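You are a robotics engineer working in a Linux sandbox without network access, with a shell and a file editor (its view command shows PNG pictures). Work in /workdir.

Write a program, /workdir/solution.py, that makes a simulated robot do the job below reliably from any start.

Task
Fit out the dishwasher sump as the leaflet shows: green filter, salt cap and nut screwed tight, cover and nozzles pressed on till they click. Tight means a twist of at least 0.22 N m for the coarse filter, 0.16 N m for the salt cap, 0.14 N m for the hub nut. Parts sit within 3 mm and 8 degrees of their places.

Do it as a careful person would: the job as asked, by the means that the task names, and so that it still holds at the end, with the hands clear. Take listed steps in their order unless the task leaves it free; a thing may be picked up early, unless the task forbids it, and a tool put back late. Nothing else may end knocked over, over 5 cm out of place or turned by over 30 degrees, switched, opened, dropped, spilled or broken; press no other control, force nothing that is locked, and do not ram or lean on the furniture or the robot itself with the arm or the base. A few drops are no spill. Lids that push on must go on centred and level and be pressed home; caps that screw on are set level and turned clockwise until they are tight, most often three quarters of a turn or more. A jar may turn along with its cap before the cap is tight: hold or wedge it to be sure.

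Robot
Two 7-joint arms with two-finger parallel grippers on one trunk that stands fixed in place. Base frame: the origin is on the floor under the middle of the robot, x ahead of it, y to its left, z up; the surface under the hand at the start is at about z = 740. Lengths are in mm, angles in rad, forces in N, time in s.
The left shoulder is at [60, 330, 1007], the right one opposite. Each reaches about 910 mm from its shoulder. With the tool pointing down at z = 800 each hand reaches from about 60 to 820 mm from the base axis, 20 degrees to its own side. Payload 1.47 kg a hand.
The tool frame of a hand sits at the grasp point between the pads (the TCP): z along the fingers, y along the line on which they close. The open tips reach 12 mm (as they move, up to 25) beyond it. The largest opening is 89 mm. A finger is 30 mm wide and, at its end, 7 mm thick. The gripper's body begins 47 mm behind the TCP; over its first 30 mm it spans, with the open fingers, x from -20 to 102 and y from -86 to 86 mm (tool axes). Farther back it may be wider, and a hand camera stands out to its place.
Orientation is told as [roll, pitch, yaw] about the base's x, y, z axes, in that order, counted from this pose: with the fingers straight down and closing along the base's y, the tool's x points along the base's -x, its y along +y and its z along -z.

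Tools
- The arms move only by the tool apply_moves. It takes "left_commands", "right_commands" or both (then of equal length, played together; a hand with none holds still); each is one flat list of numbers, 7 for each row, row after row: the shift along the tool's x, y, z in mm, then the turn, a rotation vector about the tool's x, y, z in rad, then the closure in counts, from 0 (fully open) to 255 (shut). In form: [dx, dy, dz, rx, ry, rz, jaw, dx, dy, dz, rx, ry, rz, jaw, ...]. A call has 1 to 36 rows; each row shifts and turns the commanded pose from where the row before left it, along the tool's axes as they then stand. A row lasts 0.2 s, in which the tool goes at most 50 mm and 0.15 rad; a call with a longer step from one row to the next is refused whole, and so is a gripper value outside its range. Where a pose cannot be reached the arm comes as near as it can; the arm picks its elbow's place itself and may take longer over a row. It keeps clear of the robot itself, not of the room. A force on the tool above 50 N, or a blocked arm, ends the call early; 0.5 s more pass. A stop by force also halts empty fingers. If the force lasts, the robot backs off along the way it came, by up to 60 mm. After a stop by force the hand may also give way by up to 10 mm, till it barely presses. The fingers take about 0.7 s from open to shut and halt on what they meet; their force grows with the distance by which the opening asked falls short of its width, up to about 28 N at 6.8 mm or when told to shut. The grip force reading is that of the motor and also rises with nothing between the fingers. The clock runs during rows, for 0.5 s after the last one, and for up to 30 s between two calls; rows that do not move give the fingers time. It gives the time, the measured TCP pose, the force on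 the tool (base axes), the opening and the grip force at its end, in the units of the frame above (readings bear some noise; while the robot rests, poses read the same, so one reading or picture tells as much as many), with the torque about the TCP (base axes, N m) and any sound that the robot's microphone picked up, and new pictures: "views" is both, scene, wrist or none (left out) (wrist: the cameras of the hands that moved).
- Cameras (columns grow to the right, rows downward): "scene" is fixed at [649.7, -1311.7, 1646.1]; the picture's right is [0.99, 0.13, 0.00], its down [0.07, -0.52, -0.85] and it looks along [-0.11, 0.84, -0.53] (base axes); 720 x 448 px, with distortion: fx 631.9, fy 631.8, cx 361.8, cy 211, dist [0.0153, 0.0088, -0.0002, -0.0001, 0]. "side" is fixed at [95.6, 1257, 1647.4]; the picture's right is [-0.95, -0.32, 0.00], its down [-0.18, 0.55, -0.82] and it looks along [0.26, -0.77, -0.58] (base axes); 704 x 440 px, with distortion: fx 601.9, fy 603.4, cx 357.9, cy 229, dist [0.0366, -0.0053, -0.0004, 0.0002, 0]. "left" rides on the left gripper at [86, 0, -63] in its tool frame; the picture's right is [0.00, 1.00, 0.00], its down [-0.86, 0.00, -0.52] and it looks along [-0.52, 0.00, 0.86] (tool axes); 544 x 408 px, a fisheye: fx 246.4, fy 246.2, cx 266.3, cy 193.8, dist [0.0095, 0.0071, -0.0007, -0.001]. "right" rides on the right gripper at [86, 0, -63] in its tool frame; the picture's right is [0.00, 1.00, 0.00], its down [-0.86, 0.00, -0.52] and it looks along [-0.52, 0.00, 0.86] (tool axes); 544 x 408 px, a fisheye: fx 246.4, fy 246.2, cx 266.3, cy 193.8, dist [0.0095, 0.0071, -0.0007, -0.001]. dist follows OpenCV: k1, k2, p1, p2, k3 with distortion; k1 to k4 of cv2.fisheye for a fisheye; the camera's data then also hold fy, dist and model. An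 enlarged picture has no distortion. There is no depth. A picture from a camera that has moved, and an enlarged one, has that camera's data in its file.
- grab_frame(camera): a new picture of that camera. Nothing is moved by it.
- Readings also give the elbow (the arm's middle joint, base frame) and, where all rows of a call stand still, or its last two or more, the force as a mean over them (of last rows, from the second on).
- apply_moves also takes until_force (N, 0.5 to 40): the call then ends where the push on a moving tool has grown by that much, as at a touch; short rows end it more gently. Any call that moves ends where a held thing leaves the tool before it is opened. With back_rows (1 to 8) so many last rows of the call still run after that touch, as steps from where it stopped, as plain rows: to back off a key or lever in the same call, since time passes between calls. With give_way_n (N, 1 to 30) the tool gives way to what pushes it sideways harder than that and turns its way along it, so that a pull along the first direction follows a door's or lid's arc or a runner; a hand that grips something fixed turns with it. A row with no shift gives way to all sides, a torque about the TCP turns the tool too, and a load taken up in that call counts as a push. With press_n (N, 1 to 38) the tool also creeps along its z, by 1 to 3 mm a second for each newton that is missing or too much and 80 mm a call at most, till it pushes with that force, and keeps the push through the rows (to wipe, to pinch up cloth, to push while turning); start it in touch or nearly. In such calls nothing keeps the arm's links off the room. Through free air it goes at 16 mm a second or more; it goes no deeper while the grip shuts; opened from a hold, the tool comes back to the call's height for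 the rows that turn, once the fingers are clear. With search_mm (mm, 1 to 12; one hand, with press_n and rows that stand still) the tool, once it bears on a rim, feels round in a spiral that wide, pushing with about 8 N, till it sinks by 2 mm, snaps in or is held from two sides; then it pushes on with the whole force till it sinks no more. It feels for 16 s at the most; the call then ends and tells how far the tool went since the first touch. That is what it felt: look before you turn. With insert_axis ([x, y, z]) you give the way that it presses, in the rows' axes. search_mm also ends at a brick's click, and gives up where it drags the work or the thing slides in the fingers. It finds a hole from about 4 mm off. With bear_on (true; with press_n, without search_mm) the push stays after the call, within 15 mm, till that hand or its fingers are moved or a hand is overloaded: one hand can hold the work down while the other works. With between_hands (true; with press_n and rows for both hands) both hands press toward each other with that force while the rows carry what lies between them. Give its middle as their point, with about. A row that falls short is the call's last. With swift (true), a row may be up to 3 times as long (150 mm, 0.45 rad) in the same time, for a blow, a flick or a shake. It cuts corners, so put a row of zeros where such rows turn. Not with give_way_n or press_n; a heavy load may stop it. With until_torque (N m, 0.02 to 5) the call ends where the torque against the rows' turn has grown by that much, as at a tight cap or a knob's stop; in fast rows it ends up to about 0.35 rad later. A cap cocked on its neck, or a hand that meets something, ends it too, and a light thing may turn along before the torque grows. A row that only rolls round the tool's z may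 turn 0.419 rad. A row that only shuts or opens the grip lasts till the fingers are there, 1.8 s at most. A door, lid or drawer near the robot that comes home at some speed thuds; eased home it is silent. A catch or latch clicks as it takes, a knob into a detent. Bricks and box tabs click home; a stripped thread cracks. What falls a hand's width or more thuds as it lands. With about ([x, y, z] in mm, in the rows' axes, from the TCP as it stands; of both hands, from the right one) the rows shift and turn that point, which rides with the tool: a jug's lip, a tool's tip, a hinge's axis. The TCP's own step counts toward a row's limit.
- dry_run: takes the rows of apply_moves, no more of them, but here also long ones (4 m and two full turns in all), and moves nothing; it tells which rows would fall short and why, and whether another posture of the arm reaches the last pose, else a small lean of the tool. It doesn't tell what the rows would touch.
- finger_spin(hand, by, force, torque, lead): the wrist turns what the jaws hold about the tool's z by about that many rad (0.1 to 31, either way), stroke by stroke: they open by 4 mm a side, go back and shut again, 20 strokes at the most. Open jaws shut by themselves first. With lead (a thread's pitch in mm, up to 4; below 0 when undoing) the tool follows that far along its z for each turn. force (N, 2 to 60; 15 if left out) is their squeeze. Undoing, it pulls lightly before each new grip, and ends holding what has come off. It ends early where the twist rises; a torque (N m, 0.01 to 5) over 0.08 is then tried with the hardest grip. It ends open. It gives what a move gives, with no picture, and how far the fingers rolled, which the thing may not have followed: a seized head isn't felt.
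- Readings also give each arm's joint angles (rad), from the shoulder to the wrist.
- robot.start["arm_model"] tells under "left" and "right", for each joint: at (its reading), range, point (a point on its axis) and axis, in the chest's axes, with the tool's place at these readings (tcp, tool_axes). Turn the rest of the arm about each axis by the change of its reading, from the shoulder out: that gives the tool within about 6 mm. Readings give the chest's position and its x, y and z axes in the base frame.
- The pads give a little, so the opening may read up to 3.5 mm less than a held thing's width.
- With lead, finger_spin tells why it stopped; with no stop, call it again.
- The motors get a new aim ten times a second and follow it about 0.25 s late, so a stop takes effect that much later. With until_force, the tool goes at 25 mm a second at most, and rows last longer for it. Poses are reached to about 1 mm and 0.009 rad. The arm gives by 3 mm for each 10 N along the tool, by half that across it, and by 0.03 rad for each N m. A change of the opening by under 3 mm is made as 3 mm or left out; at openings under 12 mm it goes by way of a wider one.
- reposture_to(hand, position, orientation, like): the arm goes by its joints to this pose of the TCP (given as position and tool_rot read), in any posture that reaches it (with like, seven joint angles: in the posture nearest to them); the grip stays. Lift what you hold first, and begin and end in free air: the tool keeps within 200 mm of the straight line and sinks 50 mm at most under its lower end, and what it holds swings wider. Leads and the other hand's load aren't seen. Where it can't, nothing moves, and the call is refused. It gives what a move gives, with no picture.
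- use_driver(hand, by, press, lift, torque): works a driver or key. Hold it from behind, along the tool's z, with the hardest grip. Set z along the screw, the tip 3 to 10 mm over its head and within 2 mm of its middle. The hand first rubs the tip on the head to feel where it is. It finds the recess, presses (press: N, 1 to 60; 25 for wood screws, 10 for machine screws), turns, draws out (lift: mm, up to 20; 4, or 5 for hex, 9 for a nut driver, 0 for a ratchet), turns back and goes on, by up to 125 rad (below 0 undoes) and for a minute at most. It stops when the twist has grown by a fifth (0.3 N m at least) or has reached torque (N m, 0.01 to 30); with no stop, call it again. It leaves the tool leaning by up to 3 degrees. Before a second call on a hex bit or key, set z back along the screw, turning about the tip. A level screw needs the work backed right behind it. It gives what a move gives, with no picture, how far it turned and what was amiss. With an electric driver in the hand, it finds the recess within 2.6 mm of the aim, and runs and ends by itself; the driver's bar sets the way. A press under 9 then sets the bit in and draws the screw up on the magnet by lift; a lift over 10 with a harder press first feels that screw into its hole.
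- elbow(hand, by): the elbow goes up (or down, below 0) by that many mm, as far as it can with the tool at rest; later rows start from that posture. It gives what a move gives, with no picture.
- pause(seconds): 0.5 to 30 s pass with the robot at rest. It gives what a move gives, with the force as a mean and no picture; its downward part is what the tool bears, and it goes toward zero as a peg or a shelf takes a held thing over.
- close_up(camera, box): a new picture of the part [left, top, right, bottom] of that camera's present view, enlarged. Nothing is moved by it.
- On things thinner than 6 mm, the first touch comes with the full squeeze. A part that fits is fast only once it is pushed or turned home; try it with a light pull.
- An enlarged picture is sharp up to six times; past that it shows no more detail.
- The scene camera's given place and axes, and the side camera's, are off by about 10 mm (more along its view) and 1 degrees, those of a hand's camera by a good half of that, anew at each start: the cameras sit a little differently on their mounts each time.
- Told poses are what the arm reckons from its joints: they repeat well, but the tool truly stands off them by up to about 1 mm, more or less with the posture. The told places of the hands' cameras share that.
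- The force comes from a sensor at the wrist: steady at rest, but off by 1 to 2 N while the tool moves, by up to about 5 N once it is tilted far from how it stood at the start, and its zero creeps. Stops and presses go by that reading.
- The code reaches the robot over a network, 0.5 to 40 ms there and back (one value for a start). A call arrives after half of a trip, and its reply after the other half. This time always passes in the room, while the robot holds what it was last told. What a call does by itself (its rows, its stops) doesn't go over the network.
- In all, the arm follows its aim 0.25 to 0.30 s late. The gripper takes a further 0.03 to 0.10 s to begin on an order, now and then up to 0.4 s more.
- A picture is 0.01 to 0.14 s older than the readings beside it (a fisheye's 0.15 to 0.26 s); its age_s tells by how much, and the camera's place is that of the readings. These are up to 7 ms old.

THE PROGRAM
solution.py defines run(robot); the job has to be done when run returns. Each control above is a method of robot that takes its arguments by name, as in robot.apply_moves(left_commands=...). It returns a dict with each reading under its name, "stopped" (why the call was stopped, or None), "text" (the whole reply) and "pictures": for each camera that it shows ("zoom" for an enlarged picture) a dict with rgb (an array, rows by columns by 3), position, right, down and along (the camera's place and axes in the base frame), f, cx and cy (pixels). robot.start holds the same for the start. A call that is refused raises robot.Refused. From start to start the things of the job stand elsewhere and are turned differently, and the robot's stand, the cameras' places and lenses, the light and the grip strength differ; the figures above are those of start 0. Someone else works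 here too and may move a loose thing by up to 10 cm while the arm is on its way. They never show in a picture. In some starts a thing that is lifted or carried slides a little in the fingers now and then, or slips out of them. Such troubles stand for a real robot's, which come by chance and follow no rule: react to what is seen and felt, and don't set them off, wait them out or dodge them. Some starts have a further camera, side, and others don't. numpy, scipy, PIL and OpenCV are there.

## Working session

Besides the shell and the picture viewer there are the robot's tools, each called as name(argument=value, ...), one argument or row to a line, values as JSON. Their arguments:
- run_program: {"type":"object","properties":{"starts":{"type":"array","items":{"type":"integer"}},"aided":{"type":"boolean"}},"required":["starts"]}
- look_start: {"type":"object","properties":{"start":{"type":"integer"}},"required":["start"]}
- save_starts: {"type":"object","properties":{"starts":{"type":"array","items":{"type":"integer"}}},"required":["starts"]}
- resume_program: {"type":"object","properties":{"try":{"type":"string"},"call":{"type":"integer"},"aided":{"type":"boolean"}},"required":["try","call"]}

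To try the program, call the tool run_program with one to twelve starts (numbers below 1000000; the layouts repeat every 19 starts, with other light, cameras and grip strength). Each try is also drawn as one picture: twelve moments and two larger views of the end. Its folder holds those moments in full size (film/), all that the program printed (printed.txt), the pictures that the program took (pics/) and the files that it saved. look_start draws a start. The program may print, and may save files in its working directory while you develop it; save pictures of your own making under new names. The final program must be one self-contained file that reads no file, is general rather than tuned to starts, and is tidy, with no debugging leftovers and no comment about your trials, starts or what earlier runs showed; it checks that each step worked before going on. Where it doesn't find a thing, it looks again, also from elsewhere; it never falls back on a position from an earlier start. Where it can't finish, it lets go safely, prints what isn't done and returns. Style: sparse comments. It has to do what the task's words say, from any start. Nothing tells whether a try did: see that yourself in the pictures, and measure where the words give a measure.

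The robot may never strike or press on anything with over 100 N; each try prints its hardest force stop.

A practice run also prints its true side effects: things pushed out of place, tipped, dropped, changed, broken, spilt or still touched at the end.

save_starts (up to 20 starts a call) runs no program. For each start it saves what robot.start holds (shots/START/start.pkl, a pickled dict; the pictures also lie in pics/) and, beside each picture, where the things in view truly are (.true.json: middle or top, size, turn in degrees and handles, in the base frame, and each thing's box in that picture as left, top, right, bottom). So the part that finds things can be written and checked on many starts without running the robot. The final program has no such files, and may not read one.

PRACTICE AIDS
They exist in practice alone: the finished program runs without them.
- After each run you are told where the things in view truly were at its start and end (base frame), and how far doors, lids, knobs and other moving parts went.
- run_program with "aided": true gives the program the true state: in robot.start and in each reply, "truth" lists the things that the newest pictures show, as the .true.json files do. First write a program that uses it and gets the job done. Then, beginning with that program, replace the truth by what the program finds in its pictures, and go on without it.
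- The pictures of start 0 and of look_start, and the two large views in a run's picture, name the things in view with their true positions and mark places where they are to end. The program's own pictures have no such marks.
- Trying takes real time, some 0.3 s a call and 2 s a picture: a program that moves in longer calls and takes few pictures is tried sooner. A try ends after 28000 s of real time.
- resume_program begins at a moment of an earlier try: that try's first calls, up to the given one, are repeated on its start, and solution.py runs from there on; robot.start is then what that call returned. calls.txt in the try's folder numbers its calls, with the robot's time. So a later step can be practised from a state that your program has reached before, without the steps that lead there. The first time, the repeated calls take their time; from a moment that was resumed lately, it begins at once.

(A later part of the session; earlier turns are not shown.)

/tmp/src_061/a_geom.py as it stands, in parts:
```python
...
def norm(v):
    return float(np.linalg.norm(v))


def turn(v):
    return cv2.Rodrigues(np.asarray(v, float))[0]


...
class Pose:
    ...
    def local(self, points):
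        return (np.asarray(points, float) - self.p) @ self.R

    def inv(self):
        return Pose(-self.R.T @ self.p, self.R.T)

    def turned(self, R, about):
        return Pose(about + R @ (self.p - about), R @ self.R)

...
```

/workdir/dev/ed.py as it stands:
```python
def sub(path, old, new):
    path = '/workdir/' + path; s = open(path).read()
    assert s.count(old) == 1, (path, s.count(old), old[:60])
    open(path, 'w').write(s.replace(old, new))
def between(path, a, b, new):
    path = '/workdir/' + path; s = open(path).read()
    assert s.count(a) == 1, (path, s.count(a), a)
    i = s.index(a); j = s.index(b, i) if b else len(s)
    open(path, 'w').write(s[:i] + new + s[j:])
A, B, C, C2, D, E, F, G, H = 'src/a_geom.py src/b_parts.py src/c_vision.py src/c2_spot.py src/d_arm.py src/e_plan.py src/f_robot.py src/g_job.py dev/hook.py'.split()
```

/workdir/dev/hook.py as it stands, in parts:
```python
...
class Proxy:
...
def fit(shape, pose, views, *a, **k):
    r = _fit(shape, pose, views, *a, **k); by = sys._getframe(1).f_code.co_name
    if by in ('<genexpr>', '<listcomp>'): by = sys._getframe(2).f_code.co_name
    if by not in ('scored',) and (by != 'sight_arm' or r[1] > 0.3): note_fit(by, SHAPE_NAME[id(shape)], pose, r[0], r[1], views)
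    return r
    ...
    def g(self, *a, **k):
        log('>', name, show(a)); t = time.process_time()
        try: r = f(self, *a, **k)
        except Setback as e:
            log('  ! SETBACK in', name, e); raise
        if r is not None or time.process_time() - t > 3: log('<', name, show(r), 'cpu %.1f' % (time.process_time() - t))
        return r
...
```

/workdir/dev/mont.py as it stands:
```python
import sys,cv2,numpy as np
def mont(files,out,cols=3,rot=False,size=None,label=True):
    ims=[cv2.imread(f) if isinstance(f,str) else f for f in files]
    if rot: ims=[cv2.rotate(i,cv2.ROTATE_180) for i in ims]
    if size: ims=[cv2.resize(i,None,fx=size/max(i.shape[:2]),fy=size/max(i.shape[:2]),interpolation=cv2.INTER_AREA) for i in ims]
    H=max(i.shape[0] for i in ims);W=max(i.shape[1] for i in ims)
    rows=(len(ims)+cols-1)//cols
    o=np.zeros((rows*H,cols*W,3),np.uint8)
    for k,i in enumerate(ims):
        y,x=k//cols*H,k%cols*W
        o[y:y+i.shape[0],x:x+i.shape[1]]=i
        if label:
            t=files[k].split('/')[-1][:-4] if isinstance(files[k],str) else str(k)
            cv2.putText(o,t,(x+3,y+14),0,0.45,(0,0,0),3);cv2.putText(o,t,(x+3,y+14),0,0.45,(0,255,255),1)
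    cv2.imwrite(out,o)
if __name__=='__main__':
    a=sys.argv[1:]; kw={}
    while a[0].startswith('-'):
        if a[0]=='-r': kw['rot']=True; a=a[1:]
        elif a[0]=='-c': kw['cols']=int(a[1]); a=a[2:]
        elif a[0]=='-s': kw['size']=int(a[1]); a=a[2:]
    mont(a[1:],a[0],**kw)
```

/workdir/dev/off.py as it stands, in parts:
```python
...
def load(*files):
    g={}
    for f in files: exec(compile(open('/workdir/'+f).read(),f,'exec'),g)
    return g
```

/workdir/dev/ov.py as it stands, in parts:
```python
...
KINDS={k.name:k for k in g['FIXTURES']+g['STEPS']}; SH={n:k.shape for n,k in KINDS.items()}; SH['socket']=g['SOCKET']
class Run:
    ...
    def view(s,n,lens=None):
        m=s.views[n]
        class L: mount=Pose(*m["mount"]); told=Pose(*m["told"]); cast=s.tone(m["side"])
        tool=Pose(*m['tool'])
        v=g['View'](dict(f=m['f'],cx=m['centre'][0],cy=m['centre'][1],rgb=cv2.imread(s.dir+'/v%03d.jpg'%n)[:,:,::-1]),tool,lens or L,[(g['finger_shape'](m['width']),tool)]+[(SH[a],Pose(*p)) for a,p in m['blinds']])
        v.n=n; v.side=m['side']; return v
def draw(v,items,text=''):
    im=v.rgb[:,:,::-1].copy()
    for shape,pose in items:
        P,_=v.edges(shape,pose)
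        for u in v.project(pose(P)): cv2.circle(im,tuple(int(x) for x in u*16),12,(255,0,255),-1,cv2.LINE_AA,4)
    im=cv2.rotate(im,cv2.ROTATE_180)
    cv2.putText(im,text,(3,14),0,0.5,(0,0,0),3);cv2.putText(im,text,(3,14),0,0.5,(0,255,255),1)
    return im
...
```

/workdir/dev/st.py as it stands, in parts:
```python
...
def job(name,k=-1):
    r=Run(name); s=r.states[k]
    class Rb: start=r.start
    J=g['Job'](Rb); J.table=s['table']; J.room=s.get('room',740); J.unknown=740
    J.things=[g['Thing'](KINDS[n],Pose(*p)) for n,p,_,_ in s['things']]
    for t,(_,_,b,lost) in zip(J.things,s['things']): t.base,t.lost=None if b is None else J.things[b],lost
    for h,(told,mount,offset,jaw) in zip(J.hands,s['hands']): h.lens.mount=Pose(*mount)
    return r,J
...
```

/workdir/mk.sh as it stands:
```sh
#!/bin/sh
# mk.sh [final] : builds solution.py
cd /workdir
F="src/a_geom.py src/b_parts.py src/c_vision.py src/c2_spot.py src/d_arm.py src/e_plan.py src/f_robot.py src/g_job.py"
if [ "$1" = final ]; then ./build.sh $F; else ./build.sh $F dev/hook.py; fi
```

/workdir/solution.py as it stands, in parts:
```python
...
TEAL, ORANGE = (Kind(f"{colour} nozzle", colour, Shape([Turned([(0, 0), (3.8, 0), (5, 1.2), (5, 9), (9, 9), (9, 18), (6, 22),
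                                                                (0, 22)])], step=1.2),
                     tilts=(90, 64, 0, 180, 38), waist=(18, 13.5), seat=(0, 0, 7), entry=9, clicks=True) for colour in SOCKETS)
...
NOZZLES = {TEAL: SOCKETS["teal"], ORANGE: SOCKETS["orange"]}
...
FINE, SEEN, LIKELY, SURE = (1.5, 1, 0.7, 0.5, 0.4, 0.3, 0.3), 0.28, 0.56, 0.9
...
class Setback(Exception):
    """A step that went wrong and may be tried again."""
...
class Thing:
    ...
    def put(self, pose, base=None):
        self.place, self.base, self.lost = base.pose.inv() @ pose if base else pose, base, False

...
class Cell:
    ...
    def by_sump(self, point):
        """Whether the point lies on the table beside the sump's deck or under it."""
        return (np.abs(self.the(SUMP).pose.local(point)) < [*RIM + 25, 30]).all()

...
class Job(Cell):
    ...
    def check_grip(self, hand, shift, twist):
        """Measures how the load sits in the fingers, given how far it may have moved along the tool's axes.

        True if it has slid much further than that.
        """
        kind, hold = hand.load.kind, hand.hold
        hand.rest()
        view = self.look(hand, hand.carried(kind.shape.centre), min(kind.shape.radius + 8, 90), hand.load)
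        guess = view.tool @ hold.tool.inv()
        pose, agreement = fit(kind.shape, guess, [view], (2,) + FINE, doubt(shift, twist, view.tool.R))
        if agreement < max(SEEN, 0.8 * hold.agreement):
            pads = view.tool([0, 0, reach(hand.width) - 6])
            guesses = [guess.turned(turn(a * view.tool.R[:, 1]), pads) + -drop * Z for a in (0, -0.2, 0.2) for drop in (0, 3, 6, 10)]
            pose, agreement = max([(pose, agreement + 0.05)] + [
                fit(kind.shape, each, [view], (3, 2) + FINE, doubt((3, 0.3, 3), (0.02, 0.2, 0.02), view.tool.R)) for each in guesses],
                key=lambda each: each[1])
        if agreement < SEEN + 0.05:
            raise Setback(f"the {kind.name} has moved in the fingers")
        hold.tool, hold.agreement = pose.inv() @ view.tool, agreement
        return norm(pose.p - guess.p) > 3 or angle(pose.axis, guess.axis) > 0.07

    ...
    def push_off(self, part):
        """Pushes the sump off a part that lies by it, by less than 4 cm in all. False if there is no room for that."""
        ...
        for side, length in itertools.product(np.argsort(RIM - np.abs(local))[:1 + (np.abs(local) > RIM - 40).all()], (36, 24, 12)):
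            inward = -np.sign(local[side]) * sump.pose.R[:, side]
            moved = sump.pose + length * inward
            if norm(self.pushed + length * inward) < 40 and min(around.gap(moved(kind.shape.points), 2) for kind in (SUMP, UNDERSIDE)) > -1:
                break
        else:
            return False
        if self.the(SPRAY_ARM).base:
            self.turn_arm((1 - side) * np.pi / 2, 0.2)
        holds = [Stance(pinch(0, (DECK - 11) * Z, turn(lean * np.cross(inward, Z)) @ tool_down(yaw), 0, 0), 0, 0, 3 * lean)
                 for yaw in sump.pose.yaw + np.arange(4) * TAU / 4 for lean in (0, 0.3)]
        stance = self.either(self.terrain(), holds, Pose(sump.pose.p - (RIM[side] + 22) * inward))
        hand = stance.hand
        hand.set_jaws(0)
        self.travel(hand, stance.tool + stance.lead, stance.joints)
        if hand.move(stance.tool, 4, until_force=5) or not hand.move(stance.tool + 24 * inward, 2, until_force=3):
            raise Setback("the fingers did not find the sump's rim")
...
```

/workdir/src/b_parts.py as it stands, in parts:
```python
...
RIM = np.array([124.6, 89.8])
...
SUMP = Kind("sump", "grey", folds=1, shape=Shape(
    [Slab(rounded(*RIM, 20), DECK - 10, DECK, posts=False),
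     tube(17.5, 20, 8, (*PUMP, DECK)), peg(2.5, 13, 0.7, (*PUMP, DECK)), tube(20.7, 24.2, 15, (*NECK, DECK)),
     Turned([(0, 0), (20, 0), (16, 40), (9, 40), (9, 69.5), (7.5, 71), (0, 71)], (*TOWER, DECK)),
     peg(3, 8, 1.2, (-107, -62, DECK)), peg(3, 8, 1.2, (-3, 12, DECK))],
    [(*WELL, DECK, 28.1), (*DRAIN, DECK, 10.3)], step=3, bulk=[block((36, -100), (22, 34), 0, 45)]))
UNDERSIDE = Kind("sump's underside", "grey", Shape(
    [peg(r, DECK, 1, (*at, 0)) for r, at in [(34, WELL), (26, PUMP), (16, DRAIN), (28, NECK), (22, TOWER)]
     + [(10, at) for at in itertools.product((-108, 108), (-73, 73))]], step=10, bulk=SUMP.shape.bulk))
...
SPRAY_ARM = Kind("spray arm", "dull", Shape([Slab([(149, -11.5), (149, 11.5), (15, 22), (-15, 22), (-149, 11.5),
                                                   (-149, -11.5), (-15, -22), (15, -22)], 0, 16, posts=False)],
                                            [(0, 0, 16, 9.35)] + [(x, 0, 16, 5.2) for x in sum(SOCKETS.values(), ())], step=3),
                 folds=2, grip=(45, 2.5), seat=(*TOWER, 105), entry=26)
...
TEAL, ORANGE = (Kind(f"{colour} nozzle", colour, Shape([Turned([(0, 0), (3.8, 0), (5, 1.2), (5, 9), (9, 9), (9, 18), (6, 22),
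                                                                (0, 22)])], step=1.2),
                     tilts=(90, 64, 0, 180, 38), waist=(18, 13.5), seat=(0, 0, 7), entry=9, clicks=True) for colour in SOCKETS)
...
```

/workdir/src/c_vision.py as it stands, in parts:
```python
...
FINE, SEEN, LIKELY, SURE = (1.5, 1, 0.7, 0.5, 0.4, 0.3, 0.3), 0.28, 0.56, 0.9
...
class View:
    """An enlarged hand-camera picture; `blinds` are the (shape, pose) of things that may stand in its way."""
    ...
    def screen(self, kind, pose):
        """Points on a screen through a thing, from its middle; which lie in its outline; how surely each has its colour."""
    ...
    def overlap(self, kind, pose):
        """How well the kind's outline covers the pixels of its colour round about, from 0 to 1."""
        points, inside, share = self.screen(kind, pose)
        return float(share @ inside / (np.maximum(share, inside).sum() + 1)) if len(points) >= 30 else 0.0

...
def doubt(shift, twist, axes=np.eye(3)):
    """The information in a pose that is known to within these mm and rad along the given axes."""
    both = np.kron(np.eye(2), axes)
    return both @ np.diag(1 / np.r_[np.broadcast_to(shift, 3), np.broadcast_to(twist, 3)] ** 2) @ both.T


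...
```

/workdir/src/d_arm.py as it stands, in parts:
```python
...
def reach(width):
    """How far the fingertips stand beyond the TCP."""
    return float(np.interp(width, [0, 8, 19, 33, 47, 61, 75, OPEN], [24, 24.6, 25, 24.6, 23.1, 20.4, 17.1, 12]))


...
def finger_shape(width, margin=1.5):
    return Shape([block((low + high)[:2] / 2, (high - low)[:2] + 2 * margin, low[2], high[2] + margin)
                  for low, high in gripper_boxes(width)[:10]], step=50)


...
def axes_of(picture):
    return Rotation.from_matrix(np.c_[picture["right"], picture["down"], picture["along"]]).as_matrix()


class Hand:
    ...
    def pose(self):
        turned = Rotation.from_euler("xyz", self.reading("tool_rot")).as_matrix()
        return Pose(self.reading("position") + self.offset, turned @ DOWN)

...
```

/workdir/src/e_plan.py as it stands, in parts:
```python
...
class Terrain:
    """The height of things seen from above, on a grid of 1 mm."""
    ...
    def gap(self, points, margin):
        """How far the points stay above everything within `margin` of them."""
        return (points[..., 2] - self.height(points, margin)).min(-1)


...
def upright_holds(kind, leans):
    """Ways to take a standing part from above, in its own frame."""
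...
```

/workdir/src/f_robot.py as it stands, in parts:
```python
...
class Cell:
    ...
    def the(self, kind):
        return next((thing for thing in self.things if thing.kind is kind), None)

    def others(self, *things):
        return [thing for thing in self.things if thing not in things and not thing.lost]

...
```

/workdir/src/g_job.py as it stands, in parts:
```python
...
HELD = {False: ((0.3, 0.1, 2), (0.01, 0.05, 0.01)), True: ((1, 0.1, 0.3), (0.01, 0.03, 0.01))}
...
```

```bash
cd /workdir; awk '/> push_off/{f=1} /< push_off/{f=0} f' runs/076_start211/log.txt | awk "/until_force': 3/{f=1} /> regain/{f=0} f" | sed 's/ *\. . apply//; s/Tz.*//' | cut -c1-100; awk '/BURIED/{f=1} f' runs/076_start211/log.txt | grep -E "> (push_off|pick|plug|drag|put_down)|SETBACK|CLICK" | cut -c1-100
```

```text
1505 2362.7 12 {'until_force': 3} [616.4  65.5 812.4] F [ 0.8 -0.9 -0.9] 
1506 2363.4 1  [616.3  65.6 812.6] F [ 6.8 -2.2 -0.5] 
1507 2364.2 1  [615.1  66.7 813.8] F [10.3 -2.4 -0.8] 
1508 2365.0 1  [613.1  67.9 814.2] F [10.8 -2.  -0.7] 
1509 2365.8 1  [609.6  68.4 815.3] F [10.5 -0.2 -3.5] 
1510 2366.6 1  [607.7  68.4 815.7] F [10.8 -0.9 -2.3] 
1511 2367.3 1  [605.3  68.9 816.1] F [12.3 -0.8 -2.2] 
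1512 2368.1 1  [602.8  69.  816.3] F [12.6 -1.1 -1.2] 
1513 2368.9 1  [599.5  69.9 816.3] F [12.4 -0.3 -1.9] 
1514 2369.7 1  [596.9  69.8 817. ] F [13.7 -1.3 -2.4] 
1515 2370.5 1  [594.1  70.  817. ] F [13.3 -0.4 -0.5] 
1516 2371.2 1  [589.9  70.  817.3] F [12.2 -0.9 -0.7] 
1517 2372.0 1  [588.   70.  817.4] F [12.4 -0.6 -0.4] 
1518 2372.8 1  [584.9  70.6 817.7] F [13.4 -1.7 -0.8] 
1519 2373.6 1  [581.9  71.1 818. ] F [12.7  0.6  2.6] 
1520 2376.2 10  [589.4  67.4 842.2] F [-0.1 -0.5 -0.8] 
1538 2401.2 12 {'until_force': 3} [581.6  71.9 813.8] F [ 0.5 -0.8 -1. ] 
1539 2401.9 1  [581.5  72.  814. ] F [ 7.3 -2.4 -0.3] 
1540 2402.7 1  [579.9  73.1 815.2] F [ 9.8 -1.7 -0.7] 
1541 2403.5 1  [577.9  74.2 815.6] F [11.5 -1.9 -0.7] 
1542 2404.3 1  [575.6  74.4 816.7] F [11.5 -0.5 -3.7] 
1543 2405.1 1  [573.3  74.7 817.1] F [11.8 -0.5 -3.8] 
1544 2405.8 1  [570.1  74.6 817.3] F [10.5 -0.1 -1.3] 
1545 2406.6 1  [568.   75.2 817.4] F [12.  -0.2 -1.1] 
1546 2407.4 1  [564.1  75.1 817.8] F [12.5 -0.9 -3.4] 
1547 2408.2 1  [561.6  75.2 818. ] F [12.  -0.1 -0.6] 
1548 2408.9 1  [559.1  75.3 818.1] F [13.3 -1.4 -1.9] 
1549 2412.3 10  [566.3  72.2 843.1] F [ 0.2 -0.8 -0.4] 
1597 2485.7 12 {'until_force': 3} [353.7  83.2 812.5] F [-0.6 -0.7 -0.9] 
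1598 2486.5 1  [353.8  83.2 812.5] F [-7.1 -0.3  2.5] 
1599 2487.3 1  [353.9  83.2 812.6] F [-11.4  -1.8   0.7] 
1600 2488.1 1  [354.   83.2 812.7] F [-15.7  -1.1   2.3] 
1601 2488.8 1  [358.7  85.  813. ] F [-11.5   0.5  -0.9] 
1602 2489.6 1  [362.6  84.1 813.5] F [-10.1  -1.1  -0.6] 
1603 2490.4 1  [365.3  84.9 814. ] F [-10.3   0.6  -0.9] 
1604 2491.2 1  [366.9  84.5 814.2] F [-13.6   1.3   1.2] 
1605 2491.9 1  [371.   83.9 814.8] F [-11.7  -0.4  -1.6] 
1606 2492.7 1  [373.6  84.5 815.4] F [-12.3  -0.5  -1.1] 
1607 2493.5 1  [375.9  84.  815.4] F [-12.7   0.7  -1.8] 
1608 2494.3 1  [379.1  83.7 815.5] F [-13.8   0.6   0.1] 
1609 2495.1 1  [382.8  83.3 815.9] F [-12.   -0.6  -1.8] 
1610 2495.8 1  [386.3  84.  816.6] F [-10.2   0.2  -1.7] 
1611 2496.6 1  [386.4  84.  816.6] F [-16.5   2.5   2.6] 
1612 2497.4 1  [391.6  83.  817.2] F [-10.4  -0.1  -3.8] 
1613 2500.0 10  [383.   82.5 842.3] F [-0.2 -1.1 -0.8] 
1586 2466.7 > drag orange nozzle
1586 2466.7 > push_off orange nozzle
1627 2518.4 > pick orange nozzle <right cost 9.8 [381.86  98.33 769.04] tilt 60.2>180 yaw 179.6 w 18
1639 2544.1 > put_down right <right cost 5.4 [ 600.   -255.26  777.94] tilt 60.3>-90 yaw -90.0 w 18+
1656 2570.1 > pick orange nozzle <right cost 0.4 [ 600.43 -256.73  775.4 ] tilt 4.1>-92 yaw 88.4 w 1
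1667 2585.0 > plug right
1706 2620.7     sink 18 N: at -2.1 felt [-0.3 -0.1 10.6] CLICK
```

```bash
cd /workdir && cat > /tmp/e5.py <<'EOF'
from ed import *
between(G, "        local = sump.pose.local(part.centre)[:2]\n        around", "        else:\n            return False\n        if self.the(SPRAY_ARM).base", '''        local = sump.pose.local(part.centre)[:2]
        depths = RIM - np.abs(local)
        sides = np.argsort(depths)[:2 if depths.max() < 40 else 1]
        around = Terrain([thing for thing in self.others(sump, part) if not thing.base], self.room)
        for side, length in itertools.product(sides, (36, 24, 12)):
            inward = -np.sign(local[side]) * sump.pose.R[:, side]
            points = sump.pose(np.r_[SUMP.shape.points, UNDERSIDE.shape.points]) + length * inward
            if norm(self.pushed + length * inward) < 40 and around.gap(points, 2) > -1:
                break
''')
EOF
./py /tmp/e5.py; awk '{print $3,$4}' runs/071_start208/calls.txt | sort | uniq -c; ./py dev/mont.py -c 8 -s 160 /tmp/m208.png $(ls runs/071_start208/pics/*_zoom.png | awk -F/ '{n=$NF; sub(/_zoom.png/,"",n); print n, $0}' | sort -n | tail -88 | head -64 | cut -d' ' -f2)
```

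```text
    865 s apply_moves
    202 s close_up
    170 s pause
    218 s reposture_to
```

View /tmp/m208.png

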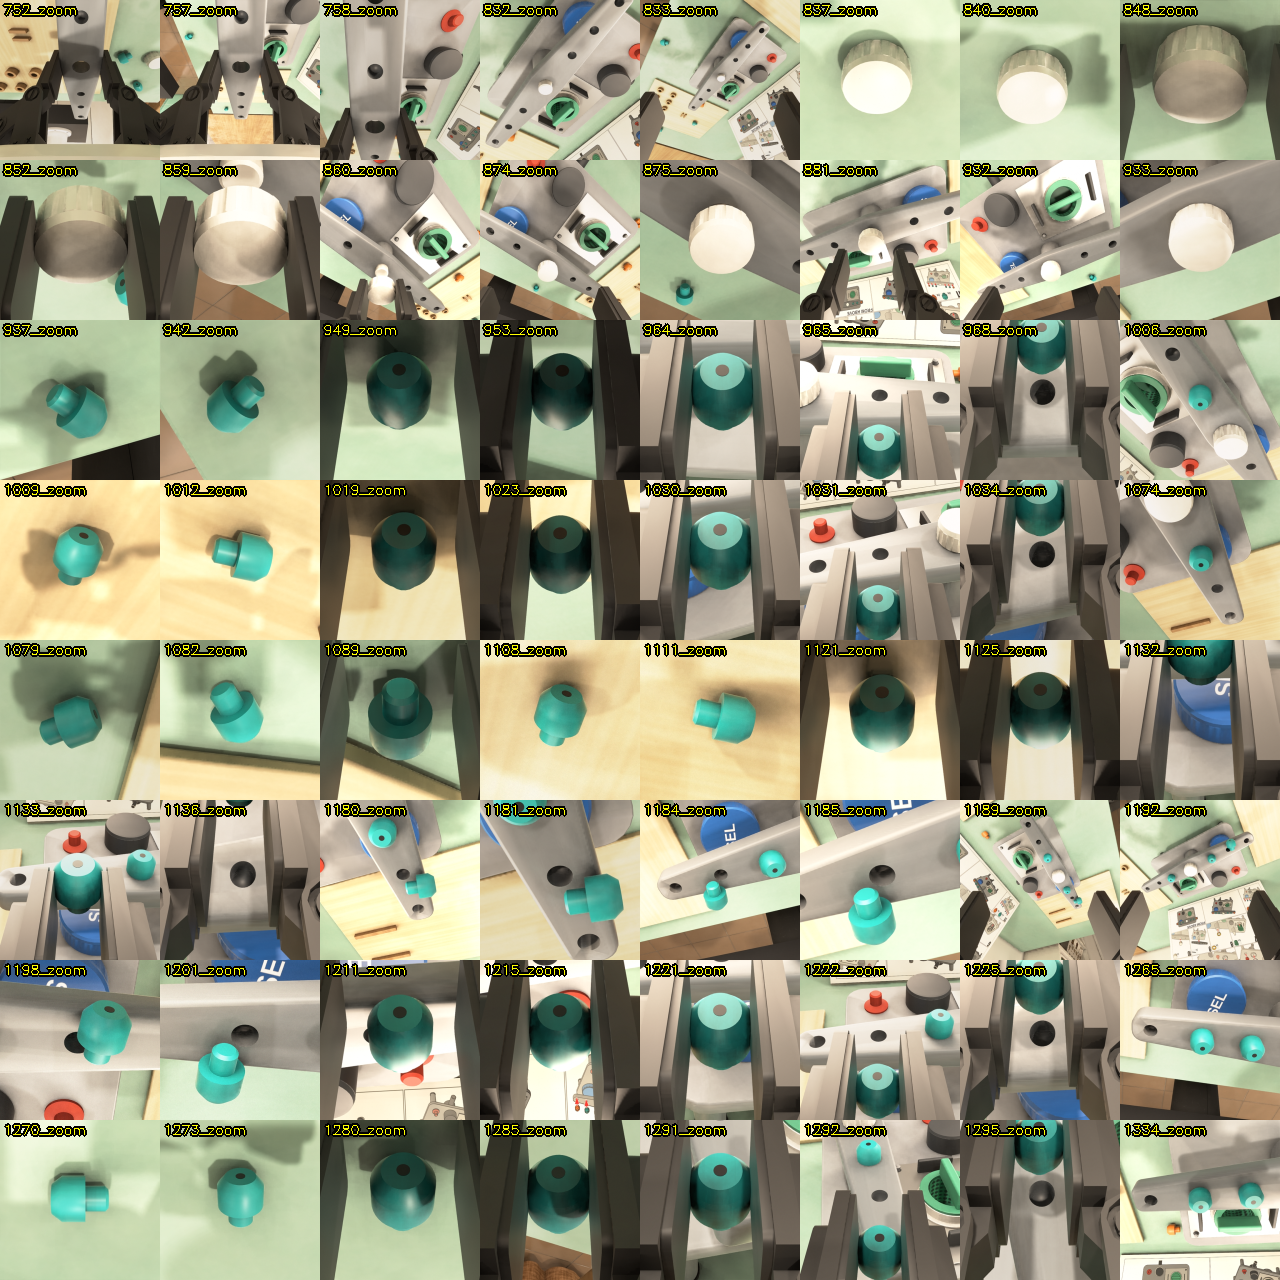

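```bash
cd /workdir && sed -n 1,60p dev/ov.py
```

```text
"""ov.py run out [-c cols] [-s size] items... ; item = fit number (all its views) or vN (bare view) or fN:k"""
import sys; from off import *; import cv2; from mont import mont
SRC=('src/a_geom.py','src/b_parts.py','src/c_vision.py','src/c2_spot.py','src/d_arm.py','src/e_plan.py','src/f_robot.py','src/g_job.py')
g=load(*SRC); Pose=g['Pose']
KINDS={k.name:k for k in g['FIXTURES']+g['STEPS']}; SH={n:k.shape for n,k in KINDS.items()}; SH['socket']=g['SOCKET']
class Run:
    def __init__(s,name):
        s.dir=sorted(glob.glob('/workdir/runs/'+name+'*'))[-1]; s.__dict__.update(pickle.load(open(s.dir+'/dev.pkl','rb'))); s.cache={}
    def tone(s,side):
        if side not in s.cache:
            s.cache[side]=[m.get('cast') for m in s.views if m['side']==side][-1]
            if s.cache[side] is None:
                s.cache[side]=(0,0); ks=[k for k,m in enumerate(s.views) if 'calibrate' in m['by'] and m['side']==side][-6:]
                V=[s.view(k) for k in ks]
                for v in V: v.lens.mount=Pose(*s.states[0]['hands'][side=='right'][1])
                if ks: s.cache[side]=g['deck_cast'](V,[Pose(*p) for n,p,_,_ in s.states[0]['things'] if n=='sump'][0])
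        return s.cache[side]
    def view(s,n,lens=None):
        m=s.views[n]
        class L: mount=Pose(*m["mount"]); told=Pose(*m["told"]); cast=s.tone(m["side"])
        tool=Pose(*m['tool'])
        v=g['View'](dict(f=m['f'],cx=m['centre'][0],cy=m['centre'][1],rgb=cv2.imread(s.dir+'/v%03d.jpg'%n)[:,:,::-1]),tool,lens or L,[(g['finger_shape'](m['width']),tool)]+[(SH[a],Pose(*p)) for a,p in m['blinds']])
        v.n=n; v.side=m['side']; return v
def draw(v,items,text=''):
    im=v.rgb[:,:,::-1].copy()
    for shape,pose in items:
        P,_=v.edges(shape,pose)
        for u in v.project(pose(P)): cv2.circle(im,tuple(int(x) for x in u*16),12,(255,0,255),-1,cv2.LINE_AA,4)
    im=cv2.rotate(im,cv2.ROTATE_180)
    cv2.putText(im,text,(3,14),0,0.5,(0,0,0),3);cv2.putText(im,text,(3,14),0,0.5,(0,255,255),1)
    return im
if __name__=='__main__':
    a=sys.argv[1:]; r=Run(a[0]); out=a[1]; a=a[2:]; kw=dict(cols=4)
    while a[0].startswith('-'):
        kw[{'-c':'cols','-s':'size'}[a[0]]]=int(a[1]); a=a[2:]
    ims=[]
    for it in a:
        if it[0]=='v':
            lo,_,hi=it[1:].partition('-'); ims+=[draw(r.view(n),[],'v%d'%n) for n in range(int(lo),int(hi or lo)+1)]
        else:
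            f=r.fits[int(it.split(':')[0])]; vs=f['views'] if ':' not in it else [f['views'][int(it.split(':')[1])]]
            ims+=[draw(r.view(n),[(SH[f['name']],Pose(*f['pose']))],'#%s %s v%d %.2f'%(it,f['by'],n,f['score'])) for n in vs]
    mont(ims,out,label=False,**kw)
```

```bash
cd /workdir && cat > dev/tover.py <<'EOF'
from ov import *
import collections
res=collections.defaultdict(list)
for d in sorted(glob.glob('/workdir/runs/06[469]_start*')+glob.glob('/workdir/runs/070_start*')+glob.glob('/workdir/runs/060_start*')):
    if not os.path.exists(d+'/dev.pkl'): continue
    name=d.split('/')[-1]; r=Run(name); last={}
    for k,f in enumerate(r.fits):
        if f['by']=='check_grip':
            n=f['views'][0]
            if n not in last or f['score']>last[n][1]['score']: last[n]=(k,f)
    for n,(k,f) in last.items():
        v=r.view(n); kind=KINDS[f['name']]; p=Pose(*f['pose'])
        pts,inside,share=v.screen(kind,p)
        res[f['name']].append((round(float(share@inside/(inside.sum()+1e-6)),2),round(v.overlap(kind,p),2),round(f['score'],2),int(inside.sum()),name[:3]+':'+name[9:],k))
for n,L in res.items():
    L.sort(); a=np.array([x[:4] for x in L])
    print(n,len(L),'cover pct',np.percentile(a[:,0],[0,2,10,50]),'score',np.percentile(a[:,2],[0,2,10,50]),'n',a[:,3].min()); print('    ',L[:4])
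EOF
time ./py dev/tover.py
```

```text
check valve 69 cover pct [0.86   0.8908 0.97   0.99  ] score [0.65  0.66  0.678 0.72 ] n 69.0
     [(0.86, 0.85, 0.78, 76, '066:186', 38), (0.88, 0.87, 0.77, 75, '069:200', 30), (0.91, 0.9, 0.7, 77, '069:196', 43), (0.96, 0.93, 0.69, 73, '066:184', 38)]
impeller 69 cover pct [0.39 0.4  0.58 0.83] score [0.57   0.5944 0.66   0.71  ] n 54.0
     [(0.39, 0.28, 0.83, 72, '069:196', 51), (0.4, 0.14, 0.75, 73, '069:198', 38), (0.4, 0.31, 0.78, 56, '069:200', 45), (0.41, 0.31, 0.77, 75, '070:196', 47)]
pump cover 71 cover pct [0.72  0.768 0.85  0.92 ] score [0.64 0.66 0.69 0.73] n 226.0
     [(0.72, 0.63, 0.72, 229, '070:194', 68), (0.76, 0.67, 0.72, 231, '069:194', 67), (0.78, 0.64, 0.72, 228, '070:201', 74), (0.81, 0.77, 0.68, 231, '060:166', 71)]
salt cap 72 cover pct [0.89  0.92  0.931 0.95 ] score [0.76   0.8042 0.831  0.88  ] n 201.0
     [(0.89, 0.88, 0.89, 229, '066:188', 89), (0.92, 0.89, 0.82, 212, '069:200', 66), (0.92, 0.91, 0.9, 231, '070:205', 68), (0.93, 0.92, 0.89, 230, '066:184', 73)]
sieve plate 73 cover pct [0.58   0.6388 0.67   0.81  ] score [0.42   0.4564 0.542  0.64  ] n 101.0
     [(0.58, 0.48, 0.56, 121, '069:200', 84), (0.63, 0.57, 0.58, 118, '060:163', 102), (0.65, 0.49, 0.6, 121, '064:202', 80), (0.65, 0.52, 0.59, 126, '064:221', 82)]
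fine filter 69 cover pct [0.29   0.3152 0.398  0.54  ] score [0.53 0.56 0.59 0.67] n 212.0
     [(0.29, 0.27, 0.68, 213, '069:194', 137), (0.29, 0.27, 0.68, 214, '070:194', 108), (0.36, 0.3, 0.7, 221, '060:161', 121), (0.37, 0.29, 0.7, 217, '069:200', 97)]
coarse filter 66 cover pct [0.53  0.563 0.61  0.7  ] score [0.72  0.73  0.745 0.785] n 95.0
     [(0.53, 0.52, 0.84, 108, '066:185', 108), (0.56, 0.54, 0.78, 100, '060:166', 130), (0.57, 0.55, 0.81, 106, '066:184', 111), (0.58, 0.56, 0.83, 105, '060:157', 124)]
bearing ring 64 cover pct [0.21   0.2252 0.423  0.56  ] score [0.56   0.5778 0.62   0.66  ] n 129.0
     [(0.21, 0.21, 0.66, 137, '069:199', 121), (0.22, 0.22, 0.66, 136, '069:193', 161), (0.24, 0.24, 0.65, 140, '064:221', 117), (0.28, 0.28, 0.68, 135, '070:201', 133)]
spray arm 60 cover pct [0.82   0.8236 0.888  0.93  ] score [0.57   0.5818 0.629  0.695 ] n 28.0
     [(0.82, 0.48, 0.62, 30, '069:195', 148), (0.82, 0.49, 0.76, 28, '060:163', 157), (0.84, 0.79, 0.7, 31, '070:201', 142), (0.85, 0.53, 0.78, 32, '060:162', 232)]
hub nut 62 cover pct [0.42   0.4876 0.64   0.825 ] score [0.66   0.6822 0.7    0.74  ] n 185.0
     [(0.42, 0.42, 0.7, 199, '066:185', 154), (0.47, 0.46, 0.77, 192, '066:190', 149), (0.55, 0.55, 0.73, 193, '066:188', 176), (0.58, 0.44, 0.71, 198, '066:185', 155)]
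teal nozzle 248 cover pct [0.22 0.27 0.35 0.53] score [0.42   0.5476 0.75   0.79  ] n 104.0
     [(0.22, 0.21, 0.47, 114, '069:199', 186), (0.23, 0.23, 0.78, 111, '070:196', 176), (0.25, 0.25, 0.59, 118, '069:194', 285), (0.27, 0.26, 0.78, 112, '066:192', 228)]
orange nozzle 115 cover pct [0.27   0.4328 0.514  0.69  ] score [0.44  0.714 0.76  0.8  ] n 108.0
     [(0.27, 0.27, 0.82, 113, '060:166', 263), (0.42, 0.42, 0.7, 114, '069:200', 231), (0.43, 0.42, 0.79, 111, '070:201', 221), (0.44, 0.43, 0.77, 110, '069:200', 215)]
real	0m40.697s
user	0m38.433s
sys	0m0.676s
```

```bash
cd /workdir && cat > dev/t208.py <<'EOF'
from st import *
import json
def view(n):
    j=json.load(open('/workdir/runs/071_start208/pics/%d_zoom.json'%n)); j['rgb']=cv2.imread('/workdir/runs/071_start208/pics/%d_zoom.png'%n)[:,:,::-1]
    told=Pose(*Run('066_start192').views[0]['told']); cam=Pose(j['position'],axes_of(j))
    class L: mount=told; cast=(0,0)
    tool=cam@told.inv()
    return View(j,tool,L,[(finger_shape(18),tool)])
hold=upright_holds(TEAL,[0])[0]
v=view(1125)
best=max((fit(TEAL.shape,v.tool@Pose(d)@hold.tool.inv(),[v],(3,2)+FINE,doubt((3,3,1),0.03,v.tool.R)) for d in (0*Z,2*X,-2*X,2*Y,-2*Y)),key=lambda e:e[1]); print(best[1])
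H=best[0].inv()@v.tool
ims=[draw(v,[(TEAL.shape,best[0])])]
v=view(1132); guess=v.tool@H.inv()
p,a=fit(TEAL.shape,guess,[v],(2,)+FINE,doubt(*HELD[True],v.tool.R)); print('first',a,v.tool.R.T@(p.p-guess.p),v.overlap(TEAL,p))
ims.append(draw(v,[(TEAL.shape,p)]))
pads=v.tool([0,0,reach(18)-6])
R=[fit(TEAL.shape,guess.turned(turn(a*v.tool.R[:,1]),pads)+-drop*Z,[v],(3,2)+FINE,doubt((3,0.3,3),(0.02,0.2,0.02),v.tool.R)) for a in (0,-0.2,0.2) for drop in (0,3,6,10,-6,-12,-18)]
for p,a in R: print(round(a,2),v.tool.R.T@(p.p-guess.p),round(v.overlap(TEAL,p),2))
ims.append(draw(v,[(TEAL.shape,max(R,key=lambda e:e[1])[0])]))
low=[]
for d in sorted(glob.glob('/workdir/runs/06[0469]_start*')+glob.glob('/workdir/runs/070_start*')):
    if not os.path.exists(d+'/dev.pkl'): continue
    r=Run(d.split('/')[-1]); last={}
    for k,f in enumerate(r.fits):
        if f['by']=='check_grip' and (f['views'][0] not in last or f['score']>last[f['views'][0]]['score']): last[f['views'][0]]=f
    for n,f in last.items():
        if f['score']<0.56: ims.append(draw(r.view(n),[(SH[f['name']],Pose(*f['pose']))],'%s v%d %.2f'%(d[-12:],n,f['score'])))
print(len(ims)); mont(ims[:24],'/tmp/g.png',label=False,cols=6,size=230)
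EOF
./py dev/t208.py
```

```text
0.6001679799994727
first 0.32128359544150287 [-1.   0.  -0.6] 0.01866702427249564
0.3 [-0.4  0.3 -0.6] 0.03
0.32 [-0.7  0.3 -1.9] 0.0
0.27 [-7.2  0.9  0.8] 0.0
0.24 [3.3 0.4 1. ] 0.0
0.28 [ 4.8  0.8 -3.7] 0.17
0.46 [ 6.6 -0.3  3.7] 0.28
0.49 [14.4 -0.1 -0.4] 0.52
0.34 [ 0.4  0.3 -2.4] 0.01
0.34 [ 0.5  0.1 -2.7] 0.01
0.28 [-6.7  1.   0.2] 0.0
0.19 [ -4.    0.8 -13.9] 0.0
0.25 [ 2.7  0.2 -2.5] 0.12
0.38 [ 9.2 -0.9 -4.2] 0.24
0.53 [ 25.7  -0.1 -10.4] 0.47
0.31 [2.  0.3 3.2] 0.1
0.28 [-3.5  0.7  7. ] 0.04
0.31 [-10.2   1.3  13.1] 0.01
0.27 [-9.   0.7  4.4] 0.0
0.47 [ 7.1 -0.4  2.5] 0.29
0.43 [11.8 -0.3  5.3] 0.46
0.53 [20.  -0.4 -0.2] 0.58
25
```

View /tmp/g.png

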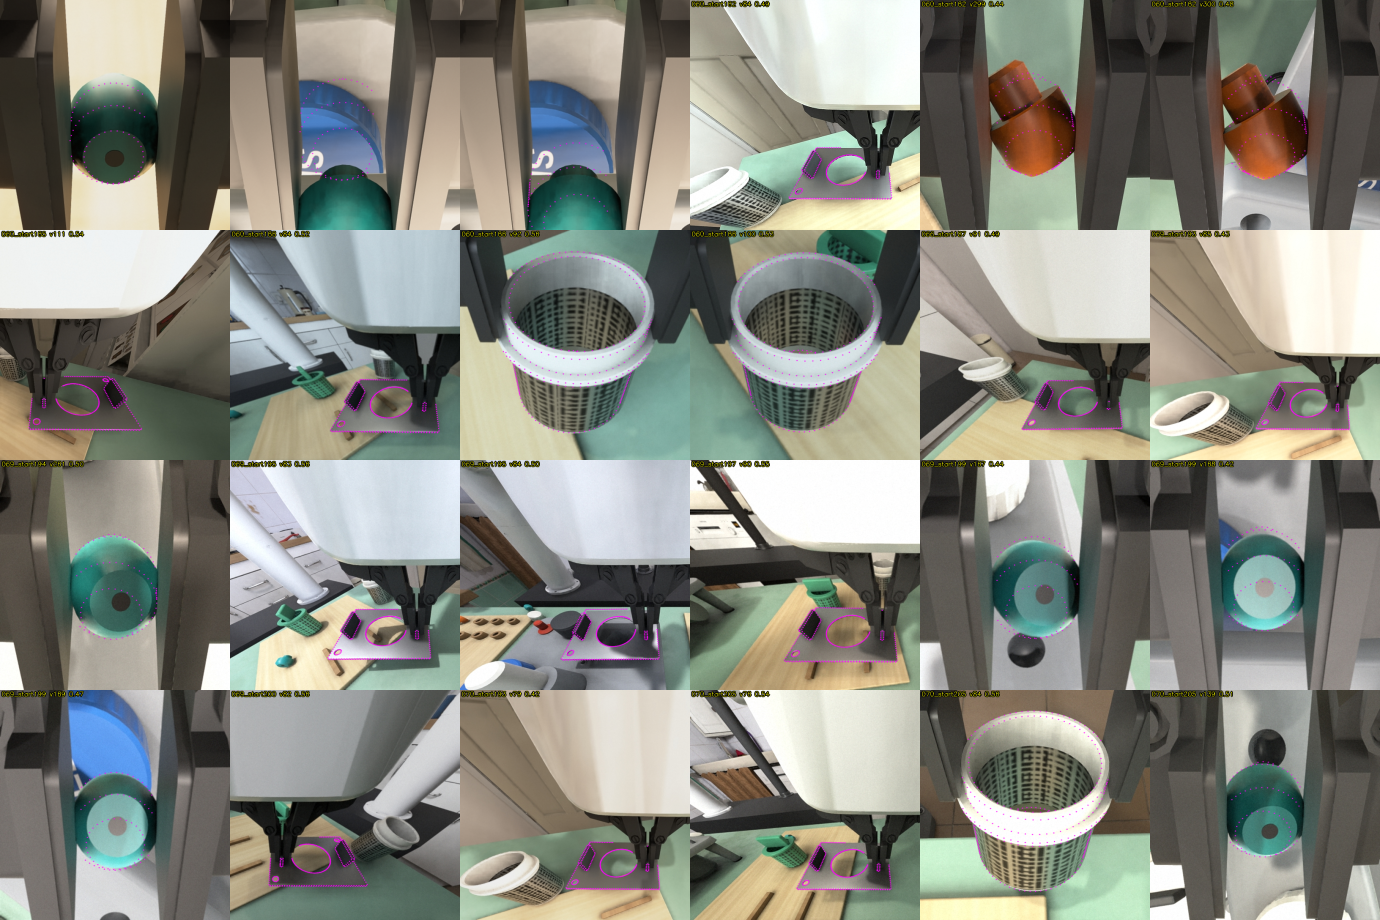

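```bash
cd /workdir && cat > /tmp/e6.py <<'EOF'
from ed import *
sub(G, '''        if agreement < SEEN + 0.05:
            raise Setback(f"the {kind.name} has moved in the fingers")
''', '''        if agreement < SEEN + 0.05 or (kind in NOZZLES and agreement < LIKELY - 0.1 * self.daring):
            raise Setback(f"the {kind.name} has moved in the fingers")
''')
EOF
./py /tmp/e6.py; cat > dev/tp2.py <<'EOF'
from st import *
r,J=job('066_start192',-2); sump=J.the(SUMP)
part=[t for t in J.things if t.kind is ORANGE and not t.base][0]
class Stop(Exception): pass
def ta(goal,lim): print('turn_arm',goal); raise Stop
J.turn_arm=ta
for x,y in ((122,-46),(100,-70),(0,80),(-130,0)):
    part.put(Pose(sump.pose([x,y,0])))
    try: print(J.by_sump(part.centre),J.push_off(part))
    except Stop: pass
J.pushed=np.array([0,39.,0]); print(J.push_off(part) if 0 else '')
EOF
./py dev/tp2.py; echo '{}' > dev/config.json && ./mk.sh final && cp solution.py keep/final_077.py && rm -rf keep/src_077 && cp -r src keep/src_077; python3 -c "import ast;ast.parse(open('solution.py').read())"; awk '{ if (length($0)>m) m=length($0)} END{print m}' solution.py
```

```text
turn_arm 1.5707963267948966
turn_arm 0.0
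turn_arm 0.0
turn_arm 1.5707963267948966

2130 solution.py
136
```

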